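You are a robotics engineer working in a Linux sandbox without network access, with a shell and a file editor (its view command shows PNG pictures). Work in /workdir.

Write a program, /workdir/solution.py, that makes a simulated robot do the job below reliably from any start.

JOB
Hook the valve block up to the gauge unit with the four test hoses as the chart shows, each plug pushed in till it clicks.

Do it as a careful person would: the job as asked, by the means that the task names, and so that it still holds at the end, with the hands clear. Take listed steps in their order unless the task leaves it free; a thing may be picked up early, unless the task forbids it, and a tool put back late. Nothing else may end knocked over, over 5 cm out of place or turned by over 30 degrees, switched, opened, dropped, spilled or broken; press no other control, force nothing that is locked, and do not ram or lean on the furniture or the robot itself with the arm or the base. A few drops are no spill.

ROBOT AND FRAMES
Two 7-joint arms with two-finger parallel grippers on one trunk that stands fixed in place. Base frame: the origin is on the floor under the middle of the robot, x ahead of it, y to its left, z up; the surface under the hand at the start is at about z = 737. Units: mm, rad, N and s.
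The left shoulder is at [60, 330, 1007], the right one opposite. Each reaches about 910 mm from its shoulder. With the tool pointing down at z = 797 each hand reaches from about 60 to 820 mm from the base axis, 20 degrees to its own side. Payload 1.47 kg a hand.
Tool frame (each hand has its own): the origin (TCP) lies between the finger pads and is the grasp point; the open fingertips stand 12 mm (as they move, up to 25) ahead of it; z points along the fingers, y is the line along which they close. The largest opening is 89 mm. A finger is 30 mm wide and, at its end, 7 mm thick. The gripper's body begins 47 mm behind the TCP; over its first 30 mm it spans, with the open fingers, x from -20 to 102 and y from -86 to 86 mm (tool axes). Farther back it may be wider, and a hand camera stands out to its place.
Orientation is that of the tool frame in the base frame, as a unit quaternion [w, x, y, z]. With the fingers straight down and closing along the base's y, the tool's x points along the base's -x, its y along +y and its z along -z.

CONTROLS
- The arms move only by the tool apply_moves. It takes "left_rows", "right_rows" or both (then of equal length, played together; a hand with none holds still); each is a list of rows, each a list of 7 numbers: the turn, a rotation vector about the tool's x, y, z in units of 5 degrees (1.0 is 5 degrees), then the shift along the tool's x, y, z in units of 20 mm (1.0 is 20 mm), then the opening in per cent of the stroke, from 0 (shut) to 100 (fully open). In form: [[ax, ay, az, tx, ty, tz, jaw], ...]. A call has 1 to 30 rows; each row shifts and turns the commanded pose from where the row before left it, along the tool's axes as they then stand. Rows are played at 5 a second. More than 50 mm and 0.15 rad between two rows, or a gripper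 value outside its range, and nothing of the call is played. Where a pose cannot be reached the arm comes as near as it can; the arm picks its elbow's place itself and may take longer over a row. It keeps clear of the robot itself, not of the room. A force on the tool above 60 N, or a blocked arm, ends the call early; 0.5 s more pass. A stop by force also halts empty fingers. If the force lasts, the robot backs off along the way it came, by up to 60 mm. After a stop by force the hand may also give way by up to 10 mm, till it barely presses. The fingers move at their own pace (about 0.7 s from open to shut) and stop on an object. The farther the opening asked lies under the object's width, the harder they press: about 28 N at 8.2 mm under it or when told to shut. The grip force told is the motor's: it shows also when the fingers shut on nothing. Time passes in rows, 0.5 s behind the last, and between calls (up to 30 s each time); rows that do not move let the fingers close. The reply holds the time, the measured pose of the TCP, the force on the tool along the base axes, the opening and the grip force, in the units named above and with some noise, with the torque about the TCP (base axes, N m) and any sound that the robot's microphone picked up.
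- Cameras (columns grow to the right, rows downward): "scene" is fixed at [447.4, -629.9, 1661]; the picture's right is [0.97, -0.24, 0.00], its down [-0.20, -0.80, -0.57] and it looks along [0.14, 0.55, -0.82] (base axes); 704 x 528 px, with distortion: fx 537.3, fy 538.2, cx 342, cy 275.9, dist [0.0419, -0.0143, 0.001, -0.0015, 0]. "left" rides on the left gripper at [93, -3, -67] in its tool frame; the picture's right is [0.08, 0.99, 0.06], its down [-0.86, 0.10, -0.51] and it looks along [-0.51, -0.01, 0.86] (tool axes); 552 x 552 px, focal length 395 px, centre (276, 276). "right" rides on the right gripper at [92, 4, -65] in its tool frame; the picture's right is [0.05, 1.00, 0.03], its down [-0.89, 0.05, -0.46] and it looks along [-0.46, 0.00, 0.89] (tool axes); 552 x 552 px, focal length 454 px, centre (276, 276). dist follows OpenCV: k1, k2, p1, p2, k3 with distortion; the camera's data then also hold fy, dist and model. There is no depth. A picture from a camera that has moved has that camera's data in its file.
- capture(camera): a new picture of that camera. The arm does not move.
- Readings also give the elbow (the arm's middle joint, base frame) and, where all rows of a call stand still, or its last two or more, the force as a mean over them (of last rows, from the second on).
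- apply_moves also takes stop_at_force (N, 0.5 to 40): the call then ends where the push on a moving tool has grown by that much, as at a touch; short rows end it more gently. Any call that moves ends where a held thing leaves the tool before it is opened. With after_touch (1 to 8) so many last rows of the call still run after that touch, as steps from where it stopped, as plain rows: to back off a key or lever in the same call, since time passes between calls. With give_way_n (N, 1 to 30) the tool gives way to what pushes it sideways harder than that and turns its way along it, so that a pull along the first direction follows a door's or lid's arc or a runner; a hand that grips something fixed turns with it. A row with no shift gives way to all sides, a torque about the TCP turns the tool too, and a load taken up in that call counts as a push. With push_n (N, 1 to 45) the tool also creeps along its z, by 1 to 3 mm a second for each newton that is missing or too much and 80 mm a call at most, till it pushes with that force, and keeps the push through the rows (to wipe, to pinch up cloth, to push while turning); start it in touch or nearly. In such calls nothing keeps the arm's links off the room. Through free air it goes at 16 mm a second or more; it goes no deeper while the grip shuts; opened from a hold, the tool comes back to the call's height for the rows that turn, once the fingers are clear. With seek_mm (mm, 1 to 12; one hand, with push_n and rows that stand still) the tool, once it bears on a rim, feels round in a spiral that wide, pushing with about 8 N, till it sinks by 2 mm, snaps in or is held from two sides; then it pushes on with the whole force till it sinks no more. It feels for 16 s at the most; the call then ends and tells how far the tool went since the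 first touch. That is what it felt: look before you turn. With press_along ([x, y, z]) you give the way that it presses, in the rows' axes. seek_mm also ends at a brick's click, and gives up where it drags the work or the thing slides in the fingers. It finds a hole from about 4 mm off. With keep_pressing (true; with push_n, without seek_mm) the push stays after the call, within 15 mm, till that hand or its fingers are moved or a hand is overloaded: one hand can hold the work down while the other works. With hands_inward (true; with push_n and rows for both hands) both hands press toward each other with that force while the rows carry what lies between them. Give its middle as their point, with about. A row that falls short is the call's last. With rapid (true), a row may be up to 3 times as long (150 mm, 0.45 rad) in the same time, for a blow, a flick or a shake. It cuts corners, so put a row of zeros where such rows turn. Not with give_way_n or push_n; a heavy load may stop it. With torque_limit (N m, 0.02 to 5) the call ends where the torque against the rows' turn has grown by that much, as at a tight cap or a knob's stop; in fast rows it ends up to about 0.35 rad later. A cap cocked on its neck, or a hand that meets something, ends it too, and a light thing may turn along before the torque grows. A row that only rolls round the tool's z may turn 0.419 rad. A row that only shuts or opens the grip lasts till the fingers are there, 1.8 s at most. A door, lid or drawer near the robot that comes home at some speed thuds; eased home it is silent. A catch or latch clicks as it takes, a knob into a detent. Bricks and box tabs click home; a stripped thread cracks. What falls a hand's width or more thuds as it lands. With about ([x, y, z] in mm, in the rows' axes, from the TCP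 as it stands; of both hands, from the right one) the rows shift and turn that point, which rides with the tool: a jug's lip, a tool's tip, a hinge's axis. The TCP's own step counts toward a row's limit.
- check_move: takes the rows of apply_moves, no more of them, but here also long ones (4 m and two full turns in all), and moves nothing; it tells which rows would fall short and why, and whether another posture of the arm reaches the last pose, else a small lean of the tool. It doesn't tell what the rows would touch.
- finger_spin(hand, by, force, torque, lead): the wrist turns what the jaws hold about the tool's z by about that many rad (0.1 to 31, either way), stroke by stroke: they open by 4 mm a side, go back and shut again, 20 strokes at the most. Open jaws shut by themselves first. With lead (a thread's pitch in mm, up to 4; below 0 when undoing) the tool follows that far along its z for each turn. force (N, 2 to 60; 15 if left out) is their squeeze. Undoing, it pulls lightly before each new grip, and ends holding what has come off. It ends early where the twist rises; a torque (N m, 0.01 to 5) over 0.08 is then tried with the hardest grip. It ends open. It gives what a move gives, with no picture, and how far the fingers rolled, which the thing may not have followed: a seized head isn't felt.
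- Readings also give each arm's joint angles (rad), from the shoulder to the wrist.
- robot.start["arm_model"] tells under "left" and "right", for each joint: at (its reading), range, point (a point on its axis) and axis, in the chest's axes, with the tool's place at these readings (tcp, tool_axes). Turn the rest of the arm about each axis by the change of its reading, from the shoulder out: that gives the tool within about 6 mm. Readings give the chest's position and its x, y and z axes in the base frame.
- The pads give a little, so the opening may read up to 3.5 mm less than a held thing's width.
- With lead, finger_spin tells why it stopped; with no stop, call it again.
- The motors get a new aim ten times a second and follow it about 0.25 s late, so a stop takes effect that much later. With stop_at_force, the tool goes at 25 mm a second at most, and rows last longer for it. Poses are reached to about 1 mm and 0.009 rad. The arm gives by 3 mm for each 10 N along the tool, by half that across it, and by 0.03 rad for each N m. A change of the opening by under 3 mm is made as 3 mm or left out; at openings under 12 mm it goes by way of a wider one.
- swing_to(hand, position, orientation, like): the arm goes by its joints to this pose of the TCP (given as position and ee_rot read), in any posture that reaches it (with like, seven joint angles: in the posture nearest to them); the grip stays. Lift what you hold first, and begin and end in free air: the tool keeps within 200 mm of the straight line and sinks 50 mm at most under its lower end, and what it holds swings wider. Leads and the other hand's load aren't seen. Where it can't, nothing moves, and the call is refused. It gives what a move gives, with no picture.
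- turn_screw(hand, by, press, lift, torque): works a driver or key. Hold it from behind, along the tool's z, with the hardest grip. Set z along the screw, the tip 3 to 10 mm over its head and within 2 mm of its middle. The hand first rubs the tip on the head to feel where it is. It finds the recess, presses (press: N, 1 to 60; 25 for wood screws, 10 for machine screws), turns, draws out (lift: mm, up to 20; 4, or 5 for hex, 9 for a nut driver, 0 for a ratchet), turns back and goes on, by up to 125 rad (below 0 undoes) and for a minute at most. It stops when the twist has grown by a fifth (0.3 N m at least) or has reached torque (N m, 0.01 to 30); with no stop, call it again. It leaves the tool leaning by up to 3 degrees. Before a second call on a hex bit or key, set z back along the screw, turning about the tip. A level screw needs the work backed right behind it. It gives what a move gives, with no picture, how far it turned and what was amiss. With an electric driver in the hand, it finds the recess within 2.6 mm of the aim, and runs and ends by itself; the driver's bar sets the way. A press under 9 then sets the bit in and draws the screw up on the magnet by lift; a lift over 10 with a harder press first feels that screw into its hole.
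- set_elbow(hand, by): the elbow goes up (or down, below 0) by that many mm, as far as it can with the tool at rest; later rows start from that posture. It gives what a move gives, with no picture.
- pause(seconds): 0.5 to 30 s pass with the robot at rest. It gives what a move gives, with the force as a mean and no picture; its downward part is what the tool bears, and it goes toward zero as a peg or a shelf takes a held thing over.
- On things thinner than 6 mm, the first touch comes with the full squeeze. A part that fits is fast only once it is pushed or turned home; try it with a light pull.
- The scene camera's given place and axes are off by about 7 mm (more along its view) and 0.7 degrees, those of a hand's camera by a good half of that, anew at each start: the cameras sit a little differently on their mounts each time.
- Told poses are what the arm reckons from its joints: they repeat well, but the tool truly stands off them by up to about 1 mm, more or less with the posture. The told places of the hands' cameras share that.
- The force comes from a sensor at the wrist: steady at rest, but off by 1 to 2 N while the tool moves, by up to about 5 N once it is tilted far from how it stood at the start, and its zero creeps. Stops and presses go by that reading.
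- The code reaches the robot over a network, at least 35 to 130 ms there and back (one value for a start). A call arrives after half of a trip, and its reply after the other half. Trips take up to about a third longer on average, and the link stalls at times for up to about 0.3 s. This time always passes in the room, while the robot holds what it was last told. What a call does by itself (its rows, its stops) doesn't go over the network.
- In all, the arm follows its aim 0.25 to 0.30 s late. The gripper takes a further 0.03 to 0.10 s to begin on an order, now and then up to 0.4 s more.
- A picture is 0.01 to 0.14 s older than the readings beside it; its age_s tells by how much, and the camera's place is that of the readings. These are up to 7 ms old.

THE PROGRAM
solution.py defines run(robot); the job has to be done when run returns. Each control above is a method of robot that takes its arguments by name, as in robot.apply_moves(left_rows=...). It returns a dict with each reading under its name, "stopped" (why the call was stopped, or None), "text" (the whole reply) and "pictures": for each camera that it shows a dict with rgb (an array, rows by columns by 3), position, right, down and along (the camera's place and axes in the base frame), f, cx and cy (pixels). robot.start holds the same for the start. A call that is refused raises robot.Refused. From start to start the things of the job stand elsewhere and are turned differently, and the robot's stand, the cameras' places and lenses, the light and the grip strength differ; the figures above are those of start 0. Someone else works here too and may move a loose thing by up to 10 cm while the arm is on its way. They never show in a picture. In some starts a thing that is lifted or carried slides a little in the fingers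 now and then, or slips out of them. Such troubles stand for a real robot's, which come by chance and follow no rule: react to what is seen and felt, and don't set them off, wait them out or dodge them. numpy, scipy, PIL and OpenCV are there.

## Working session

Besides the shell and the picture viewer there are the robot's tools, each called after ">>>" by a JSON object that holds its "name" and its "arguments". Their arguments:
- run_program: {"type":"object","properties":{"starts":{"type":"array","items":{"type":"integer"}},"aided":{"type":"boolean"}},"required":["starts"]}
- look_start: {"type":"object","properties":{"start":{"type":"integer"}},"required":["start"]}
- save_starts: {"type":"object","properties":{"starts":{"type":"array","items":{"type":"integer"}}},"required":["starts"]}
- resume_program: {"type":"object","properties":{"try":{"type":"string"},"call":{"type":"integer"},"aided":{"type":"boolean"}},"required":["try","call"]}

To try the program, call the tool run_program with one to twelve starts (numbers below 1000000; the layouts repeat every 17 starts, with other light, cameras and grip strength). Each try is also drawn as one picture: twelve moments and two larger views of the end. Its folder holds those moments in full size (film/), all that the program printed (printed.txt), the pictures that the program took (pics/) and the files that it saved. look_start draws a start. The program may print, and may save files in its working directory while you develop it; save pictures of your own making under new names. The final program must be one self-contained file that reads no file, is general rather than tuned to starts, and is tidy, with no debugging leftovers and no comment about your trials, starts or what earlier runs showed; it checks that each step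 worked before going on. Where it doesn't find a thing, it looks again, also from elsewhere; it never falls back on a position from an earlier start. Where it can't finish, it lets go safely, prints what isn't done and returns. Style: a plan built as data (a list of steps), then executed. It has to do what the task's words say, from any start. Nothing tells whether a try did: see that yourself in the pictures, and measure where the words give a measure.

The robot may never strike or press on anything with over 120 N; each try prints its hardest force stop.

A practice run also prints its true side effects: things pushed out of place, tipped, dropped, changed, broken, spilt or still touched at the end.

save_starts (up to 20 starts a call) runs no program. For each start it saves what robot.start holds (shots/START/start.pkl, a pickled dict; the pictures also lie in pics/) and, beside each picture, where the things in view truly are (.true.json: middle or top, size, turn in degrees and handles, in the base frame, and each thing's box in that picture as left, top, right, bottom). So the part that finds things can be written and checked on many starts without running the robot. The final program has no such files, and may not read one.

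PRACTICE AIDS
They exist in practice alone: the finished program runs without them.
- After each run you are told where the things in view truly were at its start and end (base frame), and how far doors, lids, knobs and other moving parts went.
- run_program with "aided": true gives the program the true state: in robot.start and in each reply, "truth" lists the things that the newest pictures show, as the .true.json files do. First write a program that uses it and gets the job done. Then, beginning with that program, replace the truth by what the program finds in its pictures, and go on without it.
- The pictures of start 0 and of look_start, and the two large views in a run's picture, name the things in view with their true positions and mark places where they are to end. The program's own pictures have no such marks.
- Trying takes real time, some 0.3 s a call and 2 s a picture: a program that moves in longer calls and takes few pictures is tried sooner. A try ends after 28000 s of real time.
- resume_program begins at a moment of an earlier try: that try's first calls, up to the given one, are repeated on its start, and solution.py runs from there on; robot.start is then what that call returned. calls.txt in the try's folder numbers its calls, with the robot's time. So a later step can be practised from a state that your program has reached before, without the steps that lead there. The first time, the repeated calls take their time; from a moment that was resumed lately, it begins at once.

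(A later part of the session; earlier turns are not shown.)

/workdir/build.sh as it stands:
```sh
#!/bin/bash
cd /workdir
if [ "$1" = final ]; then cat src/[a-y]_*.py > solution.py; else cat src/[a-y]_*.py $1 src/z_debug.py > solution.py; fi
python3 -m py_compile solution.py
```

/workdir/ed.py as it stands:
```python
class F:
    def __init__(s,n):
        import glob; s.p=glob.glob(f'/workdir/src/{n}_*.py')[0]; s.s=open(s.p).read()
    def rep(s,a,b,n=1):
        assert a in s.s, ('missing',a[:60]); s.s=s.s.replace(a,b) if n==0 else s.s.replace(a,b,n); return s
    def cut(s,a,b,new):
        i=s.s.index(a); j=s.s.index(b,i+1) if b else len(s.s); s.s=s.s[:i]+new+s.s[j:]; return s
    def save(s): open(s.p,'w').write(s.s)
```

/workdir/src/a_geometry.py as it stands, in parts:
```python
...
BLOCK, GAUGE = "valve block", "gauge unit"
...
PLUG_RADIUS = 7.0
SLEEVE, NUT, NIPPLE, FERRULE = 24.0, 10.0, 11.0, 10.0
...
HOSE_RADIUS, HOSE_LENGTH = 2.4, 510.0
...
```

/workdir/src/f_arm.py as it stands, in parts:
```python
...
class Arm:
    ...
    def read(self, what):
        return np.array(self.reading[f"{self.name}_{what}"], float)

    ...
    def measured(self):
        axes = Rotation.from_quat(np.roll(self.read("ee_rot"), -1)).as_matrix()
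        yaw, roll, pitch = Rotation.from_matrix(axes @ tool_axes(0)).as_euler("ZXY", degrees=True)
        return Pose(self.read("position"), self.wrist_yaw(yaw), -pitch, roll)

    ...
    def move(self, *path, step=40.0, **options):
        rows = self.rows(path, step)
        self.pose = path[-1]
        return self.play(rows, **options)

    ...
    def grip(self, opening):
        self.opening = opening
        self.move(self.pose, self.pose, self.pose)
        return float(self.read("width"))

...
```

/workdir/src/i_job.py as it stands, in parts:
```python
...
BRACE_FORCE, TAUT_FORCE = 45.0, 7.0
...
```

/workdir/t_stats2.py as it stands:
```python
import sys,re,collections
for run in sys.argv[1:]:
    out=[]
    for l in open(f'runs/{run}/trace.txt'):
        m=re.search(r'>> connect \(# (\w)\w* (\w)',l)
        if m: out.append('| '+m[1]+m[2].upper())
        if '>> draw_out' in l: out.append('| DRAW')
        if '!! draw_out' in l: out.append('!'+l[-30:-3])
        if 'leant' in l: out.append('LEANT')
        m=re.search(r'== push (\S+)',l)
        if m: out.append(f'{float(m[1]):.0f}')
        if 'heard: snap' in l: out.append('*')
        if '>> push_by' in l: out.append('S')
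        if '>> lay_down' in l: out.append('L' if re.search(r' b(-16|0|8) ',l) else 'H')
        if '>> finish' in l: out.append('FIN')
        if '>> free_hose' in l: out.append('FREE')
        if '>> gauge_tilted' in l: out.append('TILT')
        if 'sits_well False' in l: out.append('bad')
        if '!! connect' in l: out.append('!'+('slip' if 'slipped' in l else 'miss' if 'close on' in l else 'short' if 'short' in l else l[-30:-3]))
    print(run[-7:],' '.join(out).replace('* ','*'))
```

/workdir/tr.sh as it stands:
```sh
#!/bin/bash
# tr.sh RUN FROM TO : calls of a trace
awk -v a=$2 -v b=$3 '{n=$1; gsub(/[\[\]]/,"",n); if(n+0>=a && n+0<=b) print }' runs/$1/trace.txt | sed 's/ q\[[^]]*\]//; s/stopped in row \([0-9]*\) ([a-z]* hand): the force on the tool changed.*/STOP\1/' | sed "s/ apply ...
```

```bash
cd /workdir && for r in $(ls runs | grep "^0\(19\|20\|25\|26\)"); do for n in $(grep ">> push_by" runs/$r/trace.txt | sed 's/\[\([0-9]*\)\].*/\1/'); do echo -n "$r $n: "; ./tr.sh $r $((n-4)) $((n+12)) | grep -v "pic\|>>\|in_hand\|enter_port" | sed 's/.*\[\([0-9.]*\) [^]]*\] F\[\([-0-9.]*\) [^]]*\] w\([0-9.]*\).*\(snap\).*/\1:\2:w\3*/; s/.*\[\([0-9.]*\) [^]]*\] F\[\([-0-9.]*\) [^]]*\] w\([0-9.]*\).*/\1:\2:w\3/; s/.*== push/P/' | tr '\n' ' '; echo; done; done
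```

```text
019_start2 130: 718.0:-18.3:w13.3 720.6:-17.8:w13.3 723.9:-14.8:w13.3 723.9:-0.6:w13.3 P 15.83 723.4:-0.2:w21.1 700.7:0.0:w21.1 700.8:0.0:w6.5 702.6:-2.1:w6.5 703.2:-8.2:w6.5* 702.9:-0.8:w6.1 P 5.09 703.1:-0.3:w28.6 688.3:-0.1:w28.6 772.3:-0.1:w0.0 728.3:-0.2:w0.0 728.3:-0.2:w0.0 420.3:-0.4:w88.7 
026_start0 353: 659.4:-34.7:w14.5 659.6:-39.7:w14.5 659.8:-46.3:w14.5 659.7:-4.6:w14.5 P 12.76 659.8:0.3:w20.3 635.4:0.3:w20.3 635.6:-1.1:w7.2 635.9:-5.1:w7.2 636.5:-9.6:w7.2 636.7:-13.2:w7.2 637.2:-17.4:w7.2 637.5:-24.0:w7.2 637.7:-30.6:w7.2 637.9:-33.1:w7.2 638.1:-39.6:w7.2 638.3:-40.7:w7.2 
026_start0 458: 676.8:-37.7:w14.8 677.0:-43.5:w14.8 678.2:-50.5:w14.8 679.0:2.9:w14.8 P 14.39 677.5:0.3:w20.9 653.3:0.4:w20.9 653.3:0.3:w7.2 654.9:-2.7:w7.2 655.2:-7.8:w7.2* 654.9:0.2:w7.2 P 4.52 654.2:0.3:w28.4 639.9:0.2:w28.4 770.7:-0.3:w0.0 737.2:-0.8:w0.0 737.1:-0.6:w0.0 420.5:0.2:w88.7 
026_start15 352: 623.1:-23.4:w14.8 624.8:-26.8:w14.8 631.4:-15.4:w14.8 633.5:5.1:w15.1 P 16.85 633.5:0.9:w20.8 606.2:0.5:w20.8 605.9:0.6:w7.6 608.9:0.3:w7.6 609.6:-3.5:w7.6 609.9:-8.8:w7.6 610.2:-13.2:w7.6 610.4:-16.0:w7.6 610.7:-21.5:w7.6 611.0:-27.2:w7.6 615.7:-21.5:w7.6* 615.1:0.1:w7.6 P 10.64 
026_start9 504: 675.8:-31.5:w14.8 677.3:-34.8:w14.8 683.1:-28.1:w14.8 683.3:1.7:w14.8 P 16.19 682.9:-1.3:w20.8 654.8:-0.6:w20.8 654.9:-0.5:w7.6 658.1:-1.4:w7.6 658.7:-6.8:w7.6 659.5:-11.3:w7.6 659.7:-17.0:w7.6* 658.4:-0.6:w7.6 P 6.27 658.3:-1.2:w27.6 643.4:-1.4:w27.6 726.7:-0.2:w0.0 696.1:-0.1:w0.0 
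```

```bash
cd /workdir && cat > e11.py <<'E'
from ed import F
f=F('i')
f.rep("so that the plug doesn't jam; returns the depth.","so that the plug doesn't jam; returns the last depth and push.")
f.rep('''        arm.move(arm.measured())
        return depth
''','''        arm.move(arm.measured())
        return depth, push
''').rep('depth = self.push(arm, panel.inward, arm.read("force")','depth, _ = self.push(arm, panel.inward, arm.read("force")')
f.rep('''        arm.grip(2 * HOSE_RADIUS * self.scale + 2.5)
        reach = NIPPLE * self.scale + 6
        if self.push(arm, panel.inward, zero, behind.place - 3 * panel.inward, reach) > reach and panel.kind == GAUGE:
''','''        if arm.grip(2 * HOSE_RADIUS * self.scale + 2.5) > 1.5 * PLUG_RADIUS * self.scale:
            return
        reach = NIPPLE * self.scale + 6
        depth, push = self.push(arm, panel.inward, zero, behind.place - 3 * panel.inward, reach)
        if panel.kind == GAUGE and depth > reach and push > TAUT_FORCE:
''').save()
E
python3 e11.py && sed -i "s/== push (\\\\S+)/== push \\\\(?([-0-9.]+)/" t_stats2.py && grep "== push" t_stats2.py && ./build.sh
```

```text
        m=re.search(r'== push \(?([-0-9.]+)',l)
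```

>>> {"name": "run_program", "arguments": {"starts": [20,22,24,25,27,29,30,31,33,34,35,48], "aided": true}}

```text
start 20: the program ran to its end; ended at 600 s after 381 calls; force stops 0; side effects: none; picture: runs/027_start20/film.png
truly, at the start (base frame, mm): red gauge hose middle [511.0, 12.0, 738.0]; red hose plug middle [520.0, 289.0, 743.0], turned 87.0 degrees; red hose plug middle [497.0, -264.0, 743.0], turned 87.0 degrees; green gauge hose middle [500.0, -135.0, 740.0]; green hose plug middle [453.0, 130.0, 743.0], turned 126.0 degrees; green hose plug middle [546.0, -405.0, 743.0], turned 101.0 degrees; white gauge hose middle [641.0, -127.0, 739.0]; white hose plug middle [600.0, 146.0, 743.0], turned 101.0 degrees; white hose plug middle [672.0, -401.0, 743.0], turned 96.0 degrees; blue gauge hose middle [637.0, -41.0, 740.0]; blue hose plug middle [635.0, 225.0, 743.0], turned 113.0 degrees; blue hose plug middle [588.0, -307.0, 743.0], turned 66.0 degrees; gauge unit middle [748.0, -208.0, 810.0], turned -79.0 degrees
truly, at the end (base frame, mm): red gauge hose middle [565.0, -11.0, 753.0]; red hose plug middle [660.0, 178.0, 779.0], turned 77.0 degrees; red hose plug middle [685.0, -183.0, 779.0], turned 155.0 degrees; green gauge hose middle [581.0, -77.0, 755.0]; green hose plug middle [661.0, 128.0, 779.0], turned 4.0 degrees; white gauge hose middle [571.0, -87.0, 752.0]; white hose plug middle [663.0, 78.0, 779.0], turned 5.0 degrees; white hose plug middle [670.0, -110.0, 779.0], turned 172.0 degrees; blue gauge hose middle [603.0, -137.0, 755.0]; blue hose plug middle [666.0, 28.0, 779.0], turned -109.0 degrees; bag sealer time dial middle [620.0, -584.0, 928.0], turned to 0.0 degrees (shut 0.0, open 120.0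); gauge unit middle [748.0, -208.0, 810.0], turned -79.0 degrees
truly, parts that move: bag sealer time dial turns from 0 (shut) to 120 (open) degrees: 0 at the start, 0 to 0 on the way, 0 at the end
All eight plugs have clicked into the ports that the chart shows.
real 1003s cpu 29s

start 22: the program ran to its end; ended at 691 s after 427 calls; force stops 0; side effects: none; picture: runs/027_start22/film.png
truly, at the start (base frame, mm): red gauge hose middle [657.0, -94.0, 741.0]; red hose plug middle [578.0, 167.0, 743.0], turned 11.0 degrees; red hose plug middle [678.0, -359.0, 743.0], turned 168.0 degrees; green gauge hose middle [434.0, 52.0, 739.0]; green hose plug middle [425.0, 287.0, 743.0], turned 127.0 degrees; green hose plug middle [388.0, -195.0, 743.0], turned 87.0 degrees; white gauge hose middle [671.0, 46.0, 739.0]; white hose plug middle [698.0, 320.0, 743.0], turned 83.0 degrees; white hose plug middle [634.0, -227.0, 743.0], turned 85.0 degrees; blue gauge hose middle [532.0, -70.0, 740.0]; blue hose plug middle [632.0, 139.0, 743.0], turned -57.0 degrees; blue hose plug middle [513.0, -318.0, 743.0], turned 80.0 degrees
truly, at the end (base frame, mm): red gauge hose middle [598.0, 28.0, 758.0]; red hose plug middle [701.0, 216.0, 779.0], turned -87.0 degrees; red hose plug middle [687.0, -141.0, 779.0], turned -78.0 degrees; green gauge hose middle [596.0, -29.0, 756.0]; green hose plug middle [703.0, 167.0, 779.0], turned -71.0 degrees; green hose plug middle [696.0, -214.0, 779.0], turned 48.0 degrees; white gauge hose middle [599.0, 34.0, 753.0]; white hose plug middle [705.0, 118.0, 779.0], turned -91.0 degrees; white hose plug middle [678.0, -68.0, 779.0], turned -82.0 degrees; blue gauge hose middle [598.0, -99.0,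 756.0]; blue hose plug middle [706.0, 68.0, 779.0], turned 31.0 degrees; blue hose plug middle [704.0, -288.0, 779.0], turned -111.0 degrees; gauge unit middle [747.0, -171.0, 809.0], turned -83.0 degrees
All eight plugs have clicked into the ports that the chart shows.
real 1214s cpu 39s

start 24: the program ran to its end; ended at 588 s after 381 calls; force stops 0; side effects: none; picture: runs/027_start24/film.png
truly, at the start (base frame, mm): red gauge hose middle [531.0, 66.0, 735.0]; red hose plug middle [524.0, 332.0, 740.0], turned 88.0 degrees; red hose plug middle [636.0, -173.0, 740.0], turned 90.0 degrees; green gauge hose middle [364.0, 34.0, 735.0]; green hose plug middle [328.0, 306.0, 740.0], turned 83.0 degrees; green hose plug middle [421.0, -237.0, 740.0], turned 106.0 degrees; white gauge hose middle [638.0, -59.0, 735.0]; white hose plug middle [620.0, 206.0, 740.0], turned 63.0 degrees; white hose plug middle [678.0, -321.0, 740.0], turned 131.0 degrees; blue gauge hose middle [516.0, -61.0, 735.0]; blue hose plug middle [441.0, 206.0, 740.0], turned 105.0 degrees; blue hose plug middle [596.0, -326.0, 740.0], turned 106.0 degrees
truly, at the end (base frame, mm): red gauge hose middle [562.0, 53.0, 748.0]; red hose plug middle [674.0, 239.0, 776.0], turned -21.0 degrees; red hose plug middle [673.0, -116.0, 776.0], turned -83.0 degrees; green gauge hose middle [575.0, -11.0, 753.0]; green hose plug middle [678.0, 188.0, 776.0], turned 21.0 degrees; green hose plug middle [683.0, -191.0, 776.0], turned -158.0 degrees; white gauge hose middle [580.0, -24.0, 752.0]; white hose plug middle [682.0, 138.0, 776.0], turned 43.0 degrees; white hose plug middle [663.0, -41.0, 776.0], turned -83.0 degrees; blue gauge hose middle [574.0, -90.0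, 751.0]; blue hose plug middle [685.0, 87.0, 776.0], turned -8.0 degrees; blue hose plug middle [693.0, -266.0, 777.0], turned 25.0 degrees; bag sealer time dial middle [662.0, -525.0, 925.0], turned to 60.0 degrees (shut 0.0, open 120.0); gauge unit middle [736.0, -146.0, 808.0], turned -82.0 degrees
truly, parts that move: bag sealer time dial turns from 0 (shut) to 120 (open) degrees: 60 at the start, 60 to 60 on the way, 60 at the end; bag sealer arm turns from -24 (shut) to 0 (open) degrees: -24 at the start, -24 to -24 on the way, -24 at the end
All eight plugs have clicked into the ports that the chart shows.
real 1021s cpu 37s

start 25: the program ran to its end; ended at 761 s after 468 calls; force stops 0; side effects: none; picture: runs/027_start25/film.png
truly, at the start (base frame, mm): red gauge hose middle [609.0, -101.0, 740.0]; red hose plug middle [694.0, 155.0, 744.0], turned 67.0 degrees; red hose plug middle [517.0, -335.0, 744.0], turned 170.0 degrees; green gauge hose middle [406.0, 68.0, 740.0]; green hose plug middle [389.0, 313.0, 744.0], turned 116.0 degrees; green hose plug middle [419.0, -191.0, 744.0], turned 110.0 degrees; white gauge hose middle [598.0, 30.0, 740.0]; white hose plug middle [568.0, 304.0, 744.0], turned 95.0 degrees; white hose plug middle [656.0, -239.0, 744.0], turned -65.0 degrees; blue gauge hose middle [561.0, -62.0, 740.0]; blue hose plug middle [541.0, 206.0, 744.0], turned 108.0 degrees; blue hose plug middle [486.0, -321.0, 744.0], turned -123.0 degrees; bag sealer time dial middle [576.0, -556.0, 930.0], turned to 0.0 degrees (shut 0.0, open 120.0); gauge unit middle [747.0, -197.0, 810.0], turned -91.0 degrees
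truly, at the end (base frame, mm): red gauge hose middle [592.0, 11.0, 752.0]; red hose plug middle [709.0, 195.0, 780.0], turned -16.0 degrees; red hose plug middle [691.0, -160.0, 779.0], turned -92.0 degrees; green gauge hose middle [591.0, -39.0, 758.0]; green hose plug middle [704.0, 146.0, 780.0], turned 44.0 degrees; green hose plug middle [690.0, -233.0, 780.0], turned -20.0 degrees; white gauge hose middle [582.0, 28.0, 751.0]; white hose plug middle [700.0, 97.0, 780.0], turned 68.0 degrees; white hose plug middle [692.0, -86.0, 779.0], turned -96.0 degrees; blue gauge hose middle [602.0, -121.0, 762.0]; blue hose plug middle [697.0, 48.0, 780.0], turned -94.0 degrees; blue hose plug middle [690.0, -307.0, 780.0], turned 89.0 degrees; bag sealer time dial middle [576.0, -556.0, 930.0], turned to 0.0 degrees (shut 0.0, open 120.0); gauge unit middle [747.0, -197.0, 810.0], turned -91.0 degrees
truly, parts that move: bag sealer time dial turns from 0 (shut) to 120 (open) degrees: 0 at the start, 0 to 0 on the way, 0 at the end; bag sealer arm turns from -24 (shut) to 0 (open) degrees: -24 at the start, -24 to -24 on the way, -24 at the end
All eight plugs have clicked into the ports that the chart shows.
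real 1524s cpu 39s

start 27: the program ran to its end; ended at 718 s after 445 calls; force stops 0; side effects: none; picture: runs/027_start27/film.png
truly, at the start (base frame, mm): red gauge hose middle [622.0, -163.0, 750.0]; red hose plug middle [695.0, 72.0, 754.0], turned -141.0 degrees; red hose plug middle [596.0, -418.0, 754.0], turned 47.0 degrees; green gauge hose middle [420.0, -41.0, 749.0]; green hose plug middle [435.0, 232.0, 754.0], turned 76.0 degrees; green hose plug middle [416.0, -314.0, 754.0], turned 105.0 degrees; white gauge hose middle [650.0, -132.0, 749.0]; white hose plug middle [622.0, 143.0, 754.0], turned 96.0 degrees; white hose plug middle [674.0, -408.0, 754.0], turned 96.0 degrees; blue gauge hose middle [536.0, 5.0, 749.0]; blue hose plug middle [611.0, 220.0, 754.0], turned 23.0 degrees; blue hose plug middle [593.0, -251.0, 754.0], turned 100.0 degrees
truly, at the end (base frame, mm): red gauge hose middle [591.0, -14.0, 766.0]; red hose plug middle [708.0, 163.0, 790.0], turned -90.0 degrees; red hose plug middle [689.0, -158.0, 790.0], turned -100.0 degrees; green gauge hose middle [576.0, -66.0, 767.0]; green hose plug middle [708.0, 113.0, 790.0], turned 21.0 degrees; green hose plug middle [679.0, -232.0, 790.0], turned -9.0 degrees; white gauge hose middle [585.0, -55.0, 764.0]; white hose plug middle [707.0, 64.0, 790.0], turned 71.0 degrees; white hose plug middle [701.0, -84.0, 790.0], turned -102.0 degrees; blue gauge hose middle [572.0, -115.0, 762.0]; blue hose plug middle [706.0, 14.0, 790.0], turned -20.0 degrees; blue hose plug middle [668.0, -306.0, 790.0], turned -176.0 degrees; bag sealer time dial middle [627.0, -595.0, 939.0], turned to 60.0 degrees (shut 0.0, open 120.0); gauge unit middle [741.0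, -203.0, 821.0], turned -99.0 degrees
truly, parts that move: bag sealer time dial turns from 0 (shut) to 120 (open) degrees: 60 at the start, 60 to 60 on the way, 60 at the end
All eight plugs have clicked into the ports that the chart shows.
real 1419s cpu 43s

start 29: the program ran to its end; ended at 583 s after 365 calls; force stops 0; side effects: none; picture: runs/027_start29/film.png
truly, at the start (base frame, mm): red gauge hose middle [570.0, -20.0, 746.0]; red hose plug middle [621.0, 252.0, 751.0], turned 78.0 degrees; red hose plug middle [513.0, -290.0, 751.0], turned 78.0 degrees; green gauge hose middle [422.0, -41.0, 746.0]; green hose plug middle [439.0, 226.0, 751.0], turned 99.0 degrees; green hose plug middle [395.0, -304.0, 751.0], turned 63.0 degrees; white gauge hose middle [651.0, -189.0, 746.0]; white hose plug middle [618.0, 74.0, 751.0], turned 96.0 degrees; white hose plug middle [707.0, -449.0, 751.0], turned -90.0 degrees; blue gauge hose middle [570.0, -161.0, 747.0]; blue hose plug middle [494.0, 93.0, 751.0], turned 115.0 degrees; blue hose plug middle [574.0, -429.0, 751.0], turned 101.0 degrees
truly, at the end (base frame, mm): red gauge hose middle [579.0, -33.0, 761.0]; red hose plug middle [682.0, 140.0, 786.0], turned -46.0 degrees; green gauge hose middle [583.0, -100.0, 762.0]; green hose plug middle [683.0, 91.0, 786.0], turned -32.0 degrees; white gauge hose middle [574.0, -102.0, 761.0]; white hose plug middle [685.0, 42.0, 786.0], turned -53.0 degrees; white hose plug middle [695.0, -132.0, 786.0], turned -86.0 degrees; blue gauge hose middle [587.0, -182.0, 759.0]; blue hose plug middle [686.0, -7.0, 786.0], turned -24.0 degrees; gauge unit middle [757.0, -239.0, 816.0], turned -87.0 degrees
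All eight plugs have clicked into the ports that the chart shows.
real 1020s cpu 35s

start 30: the program ran to its end; ended at 655 s after 388 calls; force stops 0; side effects: none; picture: runs/027_start30/film.png
truly, at the start (base frame, mm): red gauge hose middle [650.0, -126.0, 746.0]; red hose plug middle [593.0, 132.0, 749.0], turned 175.0 degrees; red hose plug middle [700.0, -367.0, 749.0], turned -79.0 degrees; green gauge hose middle [414.0, 12.0, 745.0]; green hose plug middle [402.0, 270.0, 748.0], turned -20.0 degrees; green hose plug middle [413.0, -256.0, 748.0], turned 109.0 degrees; white gauge hose middle [618.0, -27.0, 745.0]; white hose plug middle [679.0, 229.0, 748.0], turned 63.0 degrees; white hose plug middle [646.0, -286.0, 748.0], turned 77.0 degrees; blue gauge hose middle [482.0, -2.0, 744.0]; blue hose plug middle [468.0, 263.0, 748.0], turned 107.0 degrees; blue hose plug middle [540.0, -260.0, 748.0], turned 115.0 degrees; gauge unit middle [740.0, -172.0, 809.0], turned -89.0 degrees
truly, at the end (base frame, mm): red gauge hose middle [587.0, -27.0, 759.0]; red hose plug middle [672.0, 174.0, 781.0], turned 92.0 degrees; red hose plug middle [688.0, -140.0, 781.0], turned 90.0 degrees; green gauge hose middle [564.0, -44.0, 758.0]; green hose plug middle [675.0, 130.0, 781.0], turned -80.0 degrees; green hose plug middle [690.0, -207.0, 781.0], turned 77.0 degrees; white gauge hose middle [591.0, -33.0, 757.0]; white hose plug middle [677.0, 85.0, 781.0], turned 142.0 degrees; white hose plug middle [687.0, -72.0, 781.0], turned 93.0 degrees; blue gauge hose middle [572.0, -98.0, 756.0]; blue hose plug middle [680.0, 40.0, 781.0], turned -49.0 degrees; blue hose plug middle [691.0, -275.0, 781.0], turned 100.0 degrees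; gauge unit middle [740.0, -172.0, 809.0], turned -89.0 degrees
All eight plugs have clicked into the ports that the chart shows.
real 1335s cpu 35s

start 31: the program ran to its end; ended at 1206 s after 726 calls; force stops 0; side effects: th white hose is still touched; picture: runs/027_start31/film.png
truly, at the start (base frame, mm): red gauge hose middle [585.0, -4.0, 736.0]; red hose plug middle [661.0, 253.0, 740.0], turned 57.0 degrees; red hose plug middle [595.0, -243.0, 740.0], turned -77.0 degrees; green gauge hose middle [500.0, -51.0, 735.0]; green hose plug middle [520.0, 196.0, 740.0], turned 113.0 degrees; green hose plug middle [484.0, -308.0, 740.0], turned 67.0 degrees; white gauge hose middle [688.0, -122.0, 735.0]; white hose plug middle [644.0, 153.0, 740.0], turned 100.0 degrees; white hose plug middle [724.0, -397.0, 743.0], turned 148.0 degrees; blue gauge hose middle [557.0, -90.0, 735.0]; blue hose plug middle [558.0, 179.0, 740.0], turned 96.0 degrees; blue hose plug middle [509.0, -360.0, 740.0], turned 82.0 degrees
truly, at the end (base frame, mm): red gauge hose middle [588.0, 6.0, 748.0]; red hose plug middle [706.0, 171.0, 777.0], turned 13.0 degrees; red hose plug middle [703.0, -139.0, 777.0], turned 76.0 degrees; green gauge hose middle [568.0, -31.0, 750.0]; green hose plug middle [704.0, 120.0, 777.0], turned -22.0 degrees; green hose plug middle [681.0, -214.0, 777.0], turned 81.0 degrees; white gauge hose middle [620.0, -147.0, 757.0]; white hose plug middle [701.0, 68.0, 777.0], turned -90.0 degrees; blue gauge hose middle [585.0, -117.0, 751.0]; blue hose plug middle [701.0, 16.0, 778.0], turned -122.0 degrees; blue hose plug middle [656.0, -287.0, 778.0], turned 72.0 degrees; gauge unit middle [748.0, -195.0,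 809.0], turned -108.0 degrees
draw_out('white', 'gauge unit'): its plug has not come into the open
draw_out('white', 'gauge unit'): its plug has not come into the open
draw_out('white', 'gauge unit'): it slipped out of the fingers
connect('white', 'gauge unit', 0): the hose holds the plug back
connect('white', 'gauge unit', 0): the hose holds the plug back
connect('white', 'gauge unit', 0): the hose holds the plug back
connect('white', 'gauge unit', 0): the hose holds the plug back
DEV CAP
real 2567s cpu 73s

start 33: the program ran to its end; ended at 972 s after 594 calls; force stops 0; side effects: none; picture: runs/027_start33/film.png
truly, at the start (base frame, mm): red gauge hose middle [634.0, -91.0, 744.0]; red hose plug middle [581.0, 134.0, 748.0], turned 140.0 degrees; red hose plug middle [631.0, -358.0, 748.0], turned 90.0 degrees; green gauge hose middle [541.0, -14.0, 743.0]; green hose plug middle [548.0, 262.0, 748.0], turned 90.0 degrees; green hose plug middle [539.0, -291.0, 748.0], turned 90.0 degrees; white gauge hose middle [437.0, 68.0, 744.0]; white hose plug middle [172.0, 82.0, 741.0], turned -150.0 degrees; white hose plug middle [701.0, 0.0, 748.0], turned 170.0 degrees; blue gauge hose middle [623.0, -153.0, 744.0]; blue hose plug middle [603.0, 110.0, 757.0], turned 133.0 degrees; blue hose plug middle [715.0, -413.0, 748.0], turned 110.0 degrees
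truly, at the end (base frame, mm): red gauge hose middle [592.0, -21.0, 755.0]; red hose plug middle [687.0, 173.0, 784.0], turned 6.0 degrees; red hose plug middle [715.0, -139.0, 783.0], turned 145.0 degrees; green gauge hose middle [588.0, -53.0, 757.0]; green hose plug middle [693.0, 123.0, 784.0], turned 59.0 degrees; green hose plug middle [722.0, -214.0, 784.0], turned 142.0 degrees; white gauge hose middle [439.0, 67.0, 753.0]; white hose plug middle [215.0, 77.0, 689.0], turned 92.0 degrees; white hose plug middle [698.0, 74.0, 784.0], turned 96.0 degrees; blue gauge hose middle [607.0, -119.0, 756.0]; blue hose plug middle [704.0, 25.0, 784.0], turned 59.0 degrees; blue hose plug middle [729.0, -288.0, 784.0], turned -80.0 degrees; bag sealer time dial middle [705.0, -590.0, 933.0], turned to 120.0 degrees (shut 0.0, open 120.0)
truly, parts that move: bag sealer time dial turns from 0 (shut) to 120 (open) degrees: 120 at the start, 120 to 120 on the way, 120 at the end; bag sealer arm turns from -24 (shut) to 0 (open) degrees: -24 at the start, -24 to -24 on the way, -24 at the end
draw_out('white', 'gauge unit'): its plug has not come into the open
draw_out('white', 'gauge unit'): its plug has not come into the open
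draw_out('white', 'gauge unit'): its plug has not come into the open
connect('green', 'gauge unit', 2): it slipped out of the fingers
connect('white', 'gauge unit', 0): the right hand fell short of its aim (out of reach)
connect('white', 'gauge unit', 0): the right hand fell short of its aim (out of reach)
connect('white', 'gauge unit', 0): the right hand fell short of its aim (out of reach)
connect('white', 'gauge unit', 0): the right hand fell short of its aim (out of reach)
connect('white', 'gauge unit', 0): the right hand fell short of its aim (out of reach)
connect('white', 'gauge unit', 0): the right hand fell short of its aim (out of reach)
connect('white', 'gauge unit', 0): the right hand fell short of its aim (out of reach)
connect('white', 'gauge unit', 0): the right hand fell short of its aim (out of reach)
connect('white', 'gauge unit', 0): the right hand fell short of its aim (out of reach)
Not done: the white hose is not plugged into the gauge unit.
real 1728s cpu 66s

start 34: the program ran to its end; ended at 751 s after 460 calls; force stops 0; side effects: none; picture: runs/027_start34/film.png
truly, at the start (base frame, mm): red gauge hose middle [629.0, -186.0, 740.0]; red hose plug middle [569.0, 46.0, 744.0], turned 141.0 degrees; red hose plug middle [658.0, -442.0, 744.0], turned 118.0 degrees; green gauge hose middle [452.0, -130.0, 741.0]; green hose plug middle [503.0, 132.0, 744.0], turned 75.0 degrees; green hose plug middle [439.0, -390.0, 744.0], turned 56.0 degrees; white gauge hose middle [681.0, -119.0, 740.0]; white hose plug middle [622.0, 146.0, 744.0], turned 119.0 degrees; white hose plug middle [697.0, -389.0, 744.0], turned 70.0 degrees; blue gauge hose middle [436.0, -49.0, 740.0]; blue hose plug middle [383.0, 204.0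, 744.0], turned 70.0 degrees; blue hose plug middle [526.0, -287.0, 744.0], turned 138.0 degrees
truly, at the end (base frame, mm): red gauge hose middle [605.0, -65.0, 758.0]; red hose plug middle [686.0, 128.0, 781.0], turned 2.0 degrees; red hose plug middle [704.0, -203.0, 781.0], turned 99.0 degrees; green gauge hose middle [595.0, -118.0, 754.0]; green hose plug middle [689.0, 78.0, 781.0], turned 34.0 degrees; green hose plug middle [719.0, -277.0, 782.0], turned 62.0 degrees; white gauge hose middle [558.0, -72.0, 753.0]; white hose plug middle [693.0, 27.0, 781.0], turned -6.0 degrees; white hose plug middle [688.0, -128.0, 781.0], turned 106.0 degrees; blue gauge hose middle [606.0, -184.0, 754.0]; blue hose plug middle [697.0, -24.0, 782.0], turned 107.0 degrees; blue hose plug middle [735.0, -352.0, 781.0], turned 101.0 degrees; bag sealer time dial middle [674.0, -636.0, 930.0], turned to 120.0 degrees (shut 0.0, open 120.0); gauge unit middle [769.0, -228.0, 813.0], turned -78.0 degrees
truly, parts that move: bag sealer time dial turns from 0 (shut) to 120 (open) degrees: 120 at the start, 120 to 120 on the way, 120 at the end
All eight plugs have clicked into the ports that the chart shows.
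real 1473s cpu 38s

start 35: the program ran to its end; ended at 723 s after 438 calls; force stops 0; side effects: none; picture: runs/027_start35/film.png
truly, at the start (base frame, mm): red gauge hose middle [586.0, -240.0, 749.0]; red hose plug middle [554.0, 35.0, 753.0], turned 95.0 degrees; red hose plug middle [608.0, -515.0, 753.0], turned 95.0 degrees; green gauge hose middle [425.0, -181.0, 748.0]; green hose plug middle [414.0, 83.0, 753.0], turned 77.0 degrees; green hose plug middle [368.0, -446.0, 753.0], turned 83.0 degrees; white gauge hose middle [617.0, -106.0, 748.0]; white hose plug middle [577.0, 148.0, 753.0], turned 169.0 degrees; white hose plug middle [641.0, -374.0, 753.0], turned 107.0 degrees; blue gauge hose middle [590.0, -209.0, 750.0]; blue hose plug middle [604.0, 29.0, 753.0], turned -71.0 degrees; blue hose plug middle [509.0, -456.0, 753.0], turned 46.0 degrees
truly, at the end (base frame, mm): red gauge hose middle [555.0, -106.0, 761.0]; red hose plug middle [683.0, 68.0, 789.0], turned 41.0 degrees; red hose plug middle [661.0, -244.0, 789.0], turned 149.0 degrees; green gauge hose middle [548.0, -149.0, 763.0]; green hose plug middle [681.0, 17.0, 789.0], turned -63.0 degrees; green hose plug middle [657.0, -319.0, 789.0], turned 170.0 degrees; white gauge hose middle [607.0, -55.0, 772.0]; white hose plug middle [679.0, -33.0, 790.0], turned 59.0 degrees; white hose plug middle [666.0, -168.0, 789.0], turned 97.0 degrees; blue gauge hose middle [572.0, -218.0, 765.0]; blue hose plug middle [676.0, -83.0, 789.0], turned -30.0 degrees; blue hose plug middle [653.0, -395.0, 790.0], turned 1.0 degrees; gauge unit middle [717.0, -285.0, 820.0], turned -93.0 degrees; bag sealer time dial middle [579.0, -689.0, 938.0], turned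 to -0.0 degrees (shut 0.0, open 120.0)
truly, parts that move: bag sealer time dial turns from 0 (shut) to 120 (open) degrees: -0 at the start, -0 to -0 on the way, -0 at the end; bag sealer arm turns from -24 (shut) to 0 (open) degrees: -24 at the start, -24 to -24 on the way, -24 at the end
All eight plugs have clicked into the ports that the chart shows.
real 1334s cpu 38s

start 48: the program ran to its end; ended at 901 s after 530 calls; force stops 0; side effects: none; picture: runs/027_start48/film.png
truly, at the start (base frame, mm): red gauge hose middle [585.0, -3.0, 736.0]; red hose plug middle [661.0, 253.0, 740.0], turned 57.0 degrees; red hose plug middle [595.0, -243.0, 740.0], turned -75.0 degrees; green gauge hose middle [499.0, -49.0, 735.0]; green hose plug middle [517.0, 201.0, 740.0], turned 111.0 degrees; green hose plug middle [484.0, -308.0, 740.0], turned 68.0 degrees; white gauge hose middle [688.0, -122.0, 735.0]; white hose plug middle [644.0, 153.0, 740.0], turned 100.0 degrees; white hose plug middle [724.0, -397.0, 743.0], turned 148.0 degrees; blue gauge hose middle [557.0, -90.0, 735.0]; blue hose plug middle [558.0, 179.0, 740.0], turned 96.0 degrees; blue hose plug middle [509.0, -361.0, 740.0], turned 83.0 degrees
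truly, at the end (base frame, mm): red gauge hose middle [594.0, -10.0, 747.0]; red hose plug middle [705.0, 171.0, 777.0], turned -14.0 degrees; red hose plug middle [687.0, -141.0, 777.0], turned -96.0 degrees; green gauge hose middle [572.0, -45.0, 748.0]; green hose plug middle [704.0, 120.0, 777.0], turned 80.0 degrees; green hose plug middle [679.0, -218.0, 777.0], turned 111.0 degrees; white gauge hose middle [570.0, -29.0, 752.0]; white hose plug middle [701.0, 68.0, 778.0], turned -98.0 degrees; white hose plug middle [696.0, -64.0, 777.0], turned 173.0 degrees; blue gauge hose middle [590.0, -108.0, 751.0]; blue hose plug middle [700.0, 17.0, 778.0], turned -151.0 degrees; blue hose plug middle [671.0, -295.0, 777.0], turned 84.0 degrees; bag sealer time dial middle [616.0, -589.0, 925.0], turned to 60.0 degrees (shut 0.0, open 120.0)
truly, parts that move: bag sealer time dial turns from 0 (shut) to 120 (open) degrees: 60 at the start, 60 to 60 on the way, 60 at the end
All eight plugs have clicked into the ports that the chart shows.
real 1693s cpu 46s
```

```bash
cd /workdir && cp -r src bak/src_027; python3 t_stats2.py $(ls runs | grep 027); ./tr.sh 027_start31 49 175 | grep -v "pic\|check\|contextlib\|w88\|examine" | cut -c1-110
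```

```text
start20 | wV *14 | gV *13 | bV L *15 | rV *15 | wG L *16 | bG *11 | rG *14 | gG 1 *13
start22 | rV *12 | bV *13 | gV bad L *13 | wV L *14 | wG *13 | rG H bad L *14 | bG *12 | gG *14
start24 | bV *14 | wV *14 | gV *14 | rV *15 | rG H *13 | gG *15 | wG L *13 | bG *13
start25 | DRAW FREE L | rV *15 | bV bad L *14 | wV *14 | gV *13 | wG *10 | rG -1 bad L *12 | bG H 2 *13 | gG *13
start27 | DRAW FREE L | wV *13 | rV bad L *14 | bV *14 | gV *15 | rG 13 S *8 | wG H 2 3 *16 | bG *13 | gG *13
start29 | bV *14 | wV *13 | gV *13 | rV *14 | rG *13 | gG *14 | wG H H *14 | bG *14
start30 | bV *12 | rV FREE *14 | gV *14 | wV L *14 | wG H *14 | rG 2 *13 | bG *14 | gG *13
start31 | DRAW FREE L ! has not come into the open | DRAW FREE L ! has not come into the open | DRAW FREE L FREE ! slipped out of the fingers | bV *14 | gV *14 | wV *13 | rV *15 | rG *12 | gG 12 S *10 | bG *15 | wG H FREE !he hose holds the plug back | wG H FREE !he hose holds the plug back | wG H FREE !he hose holds the plug back | wG H FREE !he hose holds the plug back | wG H FREE ! RuntimeError('dev time cap
start33 | DRAW FREE L ! has not come into the open | DRAW FREE L ! has not come into the open | DRAW FREE L ! has not come into the open | bV bad L *15 | rV *14 | wV *16 | gV *14 | rG *15 | gG !slip | gG *13 | bG L *14 | wG !short | wG !short | wG !short | wG !short | wG !short | wG !short | wG !short | wG !short | wG !short
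start34 | DRAW FREE L | rV *14 | bV *14 | gV *13 | wV *14 | wG *16 | rG L L 3 3 17 S *8 | bG *15 | gG *17
start35 | DRAW FREE L | bV L bad L *13 | rV *14 | gV *13 | wV *13 | wG L *14 | rG L *13 | gG *13 | bG *15
start48 | DRAW FREE L | bV *12 | gV *15 | wV *13 | rV *13 | wG H bad L 2 3 *13 | rG bad L bad L bad L *14 | gG 3 *13 | bG *15
  49 t69 l n3 [646.8 141.0 778.3] F[0.0 -0.6 -0.2] w17.6 e1157
[49] == take Plug(white [ 1.1 -0.  17.5] ax[-100.   -0.    0.] s0.00)
[49] >> free_hose (# left)
  51 t80 l n30 [436.1 14.7 800.2] F[3.3 -2.7 -1.0] w17.6 e1243 STOP18
[51] >> at_gauge_edge (# right)
  53 t85 r n21 [642.8 -178.8 860.8] F[-0.1 0.5 0.0] w0.0 e1232
  54 t88 r n14 [670.7 -181.8 877.9] F[-12.5 0.4 -1.6] w0.0 e1231
  55 t94 l n30 [332.2 -45.6 812.0] F[3.4 -2.2 -1.0] w17.6 e1262 STOP10
  56 t96 l n30 [324.4 -55.5 814.6] F[5.2 -3.0 -1.0] w17.6 e1262 STOP3
  57 t97 r n3 [671.0 -180.8 878.3] F[-14.4 0.3 -1.9] w0.0 e1232
  58 t99 l n30 [309.3 -62.4 814.5] F[1.7 -1.0 -0.7] w17.6 e1264 STOP3
  59 t100 l n29 [306.1 -64.7 816.2] F[4.6 -2.6 -1.4] w17.6 e1265 STOP2
  60 t101 r n3 [672.3 -177.7 880.9] F[-14.0 1.1 -2.2] w0.0 e1233
  61 t103 l n29 [292.5 -72.3 815.3] F[4.0 -2.4 -0.7] w17.6 e1265 STOP3
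  62 t105 l n28 [289.8 -76.0 817.1] F[5.8 -2.9 -0.9] w17.6 e1267 STOP3
  63 t106 r n3 [675.2 -176.8 883.6] F[-10.2 1.1 -1.6] w0.0 e1233
  64 t109 l n28 [272.2 -84.1 818.4] F[3.8 -1.7 -0.8] w17.6 e1268 STOP4
  65 t110 l n26 [269.8 -87.5 819.1] F[5.5 -2.3 -1.2] w17.6 e1269 STOP2
  66 t111 r n3 [675.1 -174.7 885.1] F[-12.2 0.3 -2.0] w0.0 e1235
  67 t115 l n26 [267.7 -42.6 820.1] F[5.6 -3.0 -1.4] w17.6 e1288 STOP6
  68 t116 l n22 [268.1 -39.9 820.0] F[4.8 -3.1 -1.5] w17.6 e1289 STOP3
  69 t123 r n30 [621.5 -164.2 860.8] F[0.3 0.3 0.0] w0.0 e1242
  70 t125 r n6 [611.6 -163.2 855.5] F[0.2 0.2 0.2] w0.0 e1243
  71 t126 r n3 [572.1 -160.4 856.9] F[0.2 0.7 -0.4] w0.0 e1258
  72 t127 r n3 [574.5 -160.6 943.9] F[0.1 0.2 -0.1] w0.0 e1290
[74] == free_place Pose([344.   11.7 757.9] [90.  0.  0.])
[74] >> lay_down (# left Pose([344.   11.7 757.9] [90.  0.  0.]) Grip(Pose([647.  140.3 757.9] [100.3   0.    
  75 t138 l n6 [342.4 11.9 802.5] F[-0.1 -0.2 -0.4] w17.6 e1281
  76 t139 l n2 [342.2 11.7 802.5] F[-0.2 -0.1 -0.3] w17.6 e1281
  77 t140 l n2 [342.2 12.2 775.5] F[0.1 0.0 -0.4] w17.6 e1270
  78 t142 l n8 [342.9 12.3 757.9] F[0.2 0.2 0.7] w17.6 e1262 STOP8
  79 t144 l n3 [341.8 11.9 757.8] F[0.1 0.0 -0.2] w30.0 e1262
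  80 t145 l n5 [342.4 11.8 837.8] F[0.4 0.0 -0.2] w30.0 e1294
[80] >> find_gauge (#)
  81 t146 l n3 [342.5 11.8 948.0] F[0.1 -0.1 -0.3] w30.0 e1296
[97] !! draw_out StepFailed('its plug has not come into the open')
[99] >> draw_out (# white gauge unit)
[104] == choose_grip Grip(Pose([338.9   4.  759.8] [76.8  9.   0. ]) w28 b0 DIRECT c0)
  105 t185 l n12 [339.4 4.0 781.9] F[0.1 -0.1 0.3] w28.3 e1277
  106 t188 l n11 [340.1 3.4 759.7] F[0.0 0.1 1.1] w28.3 e1269 STOP11
  107 t190 l n3 [340.1 3.4 760.0] F[0.3 -0.4 0.9] w15.1 e1269
  108 t191 l n2 [339.6 3.4 779.8] F[0.2 0.3 -0.6] w15.1 e1276
[108] == take Plug(white [-4.5  0.  20.4] ax[-99.   0.  15.] s0.00)
[108] >> free_hose (# left)
  110 t197 l n30 [258.4 -90.4 818.2] F[4.8 -2.2 -0.9] w15.1 e1274 STOP10
[110] >> at_gauge_edge (# right)
  112 t203 r n21 [646.4 -160.7 862.5] F[0.4 0.3 0.2] w0.0 e1236
  113 t206 r n14 [672.1 -169.4 878.9] F[-11.9 0.7 -2.1] w0.0 e1236
  114 t208 l n25 [262.3 -73.4 819.3] F[3.6 -1.7 -0.5] w15.1 e1280 STOP3
  115 t210 l n24 [265.3 -65.9 820.5] F[4.9 -2.5 -1.2] w15.1 e1282 STOP3
  116 t211 r n3 [670.7 -168.6 879.3] F[-12.3 1.2 -1.9] w0.0 e1237
  117 t212 l n23 [265.1 -64.0 820.2] F[5.2 -2.4 -1.0] w15.1 e1283 STOP2
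  118 t213 r n3 [671.3 -168.8 880.1] F[-15.1 1.9 -1.2] w0.0 e1238
  119 t214 l n23 [266.0 -60.8 821.2] F[5.6 -2.8 -1.2] w15.1 e1284 STOP2
  120 t216 r n3 [670.9 -168.6 880.6] F[-15.8 1.6 -1.1] w0.0 e1240
  121 t217 l n23 [265.6 -59.2 820.6] F[6.0 -3.1 -1.1] w15.1 e1284 STOP2
  122 t218 r n3 [670.5 -168.9 881.0] F[-15.4 1.8 -1.5] w0.0 e1241
  123 t220 l n23 [266.2 -57.5 820.8] F[6.0 -3.4 -1.4] w15.1 e1285 STOP2
  124 t226 r n30 [621.6 -154.4 854.6] F[0.4 0.2 0.1] w0.0 e1245
  125 t228 r n6 [612.1 -151.7 848.9] F[0.2 0.0 0.0] w0.0 e1245
  126 t229 r n2 [573.4 -140.3 850.4] F[0.5 0.1 -0.1] w0.0 e1259
  127 t230 r n3 [577.0 -139.8 937.9] F[0.1 0.5 0.0] w0.0 e1287
[129] == free_place Pose([402.3   8.  759.8] [65.  9.  0.])
[129] >> lay_down (# left Pose([402.3   8.  759.8] [65.  9.  0.]) Grip(Pose([338.9   4.  759.8] [76.8  9.   0.
  130 t243 l n9 [400.0 9.1 803.0] F[-0.1 0.0 -0.1] w15.1 e1272
  131 t244 l n2 [399.9 9.0 803.2] F[0.1 0.0 -0.1] w15.1 e1272
  132 t245 l n2 [402.7 7.3 804.6] F[0.2 -0.2 -0.5] w15.1 e1272
  133 t246 l n2 [402.0 7.5 777.9] F[0.2 -0.1 -0.2] w15.1 e1263
  134 t248 l n8 [402.9 7.7 759.8] F[0.3 0.1 0.6] w14.8 e1256 STOP8
  135 t249 l n3 [403.0 7.7 759.7] F[0.4 -0.1 0.2] w29.5 e1256
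  136 t251 l n5 [402.4 7.8 839.4] F[0.4 -0.3 0.1] w29.5 e1281
[136] >> find_gauge (#)
  137 t252 l n3 [402.0 8.2 949.1] F[0.1 0.2 -0.1] w29.5 e1296
[156] !! draw_out StepFailed('its plug has not come into the open')
[158] >> draw_out (# white gauge unit)
[167] == choose_grip Grip(Pose([402.   15.7 757.9] [219.1   0.    0. ]) w23 b0 RELAY c45)
  168 t299 l n26 [401.8 16.1 780.2] F[0.0 -0.3 0.3] w22.8 e1271
  169 t302 l n11 [402.3 15.7 757.8] F[0.1 0.1 0.7] w22.8 e1263 STOP11
  170 t303 l n3 [402.3 15.8 757.8] F[0.2 0.3 0.5] w17.2 e1263
  171 t304 l n2 [401.8 15.9 777.5] F[0.0 -0.1 -0.4] w17.2 e1270
[171] == take Plug(white [-0.2 -0.  17.3] ax[-100.    0.    0.] s0.00)
[171] >> free_hose (# left)
  173 t312 l n30 [269.9 -85.9 817.0] F[3.3 -1.4 -0.8] w17.2 e1283 STOP13
[173] >> at_gauge_edge (# right)
  175 t317 r n21 [645.5 -160.7 860.3] F[0.2 0.3 0.2] w0.0 e1207
```

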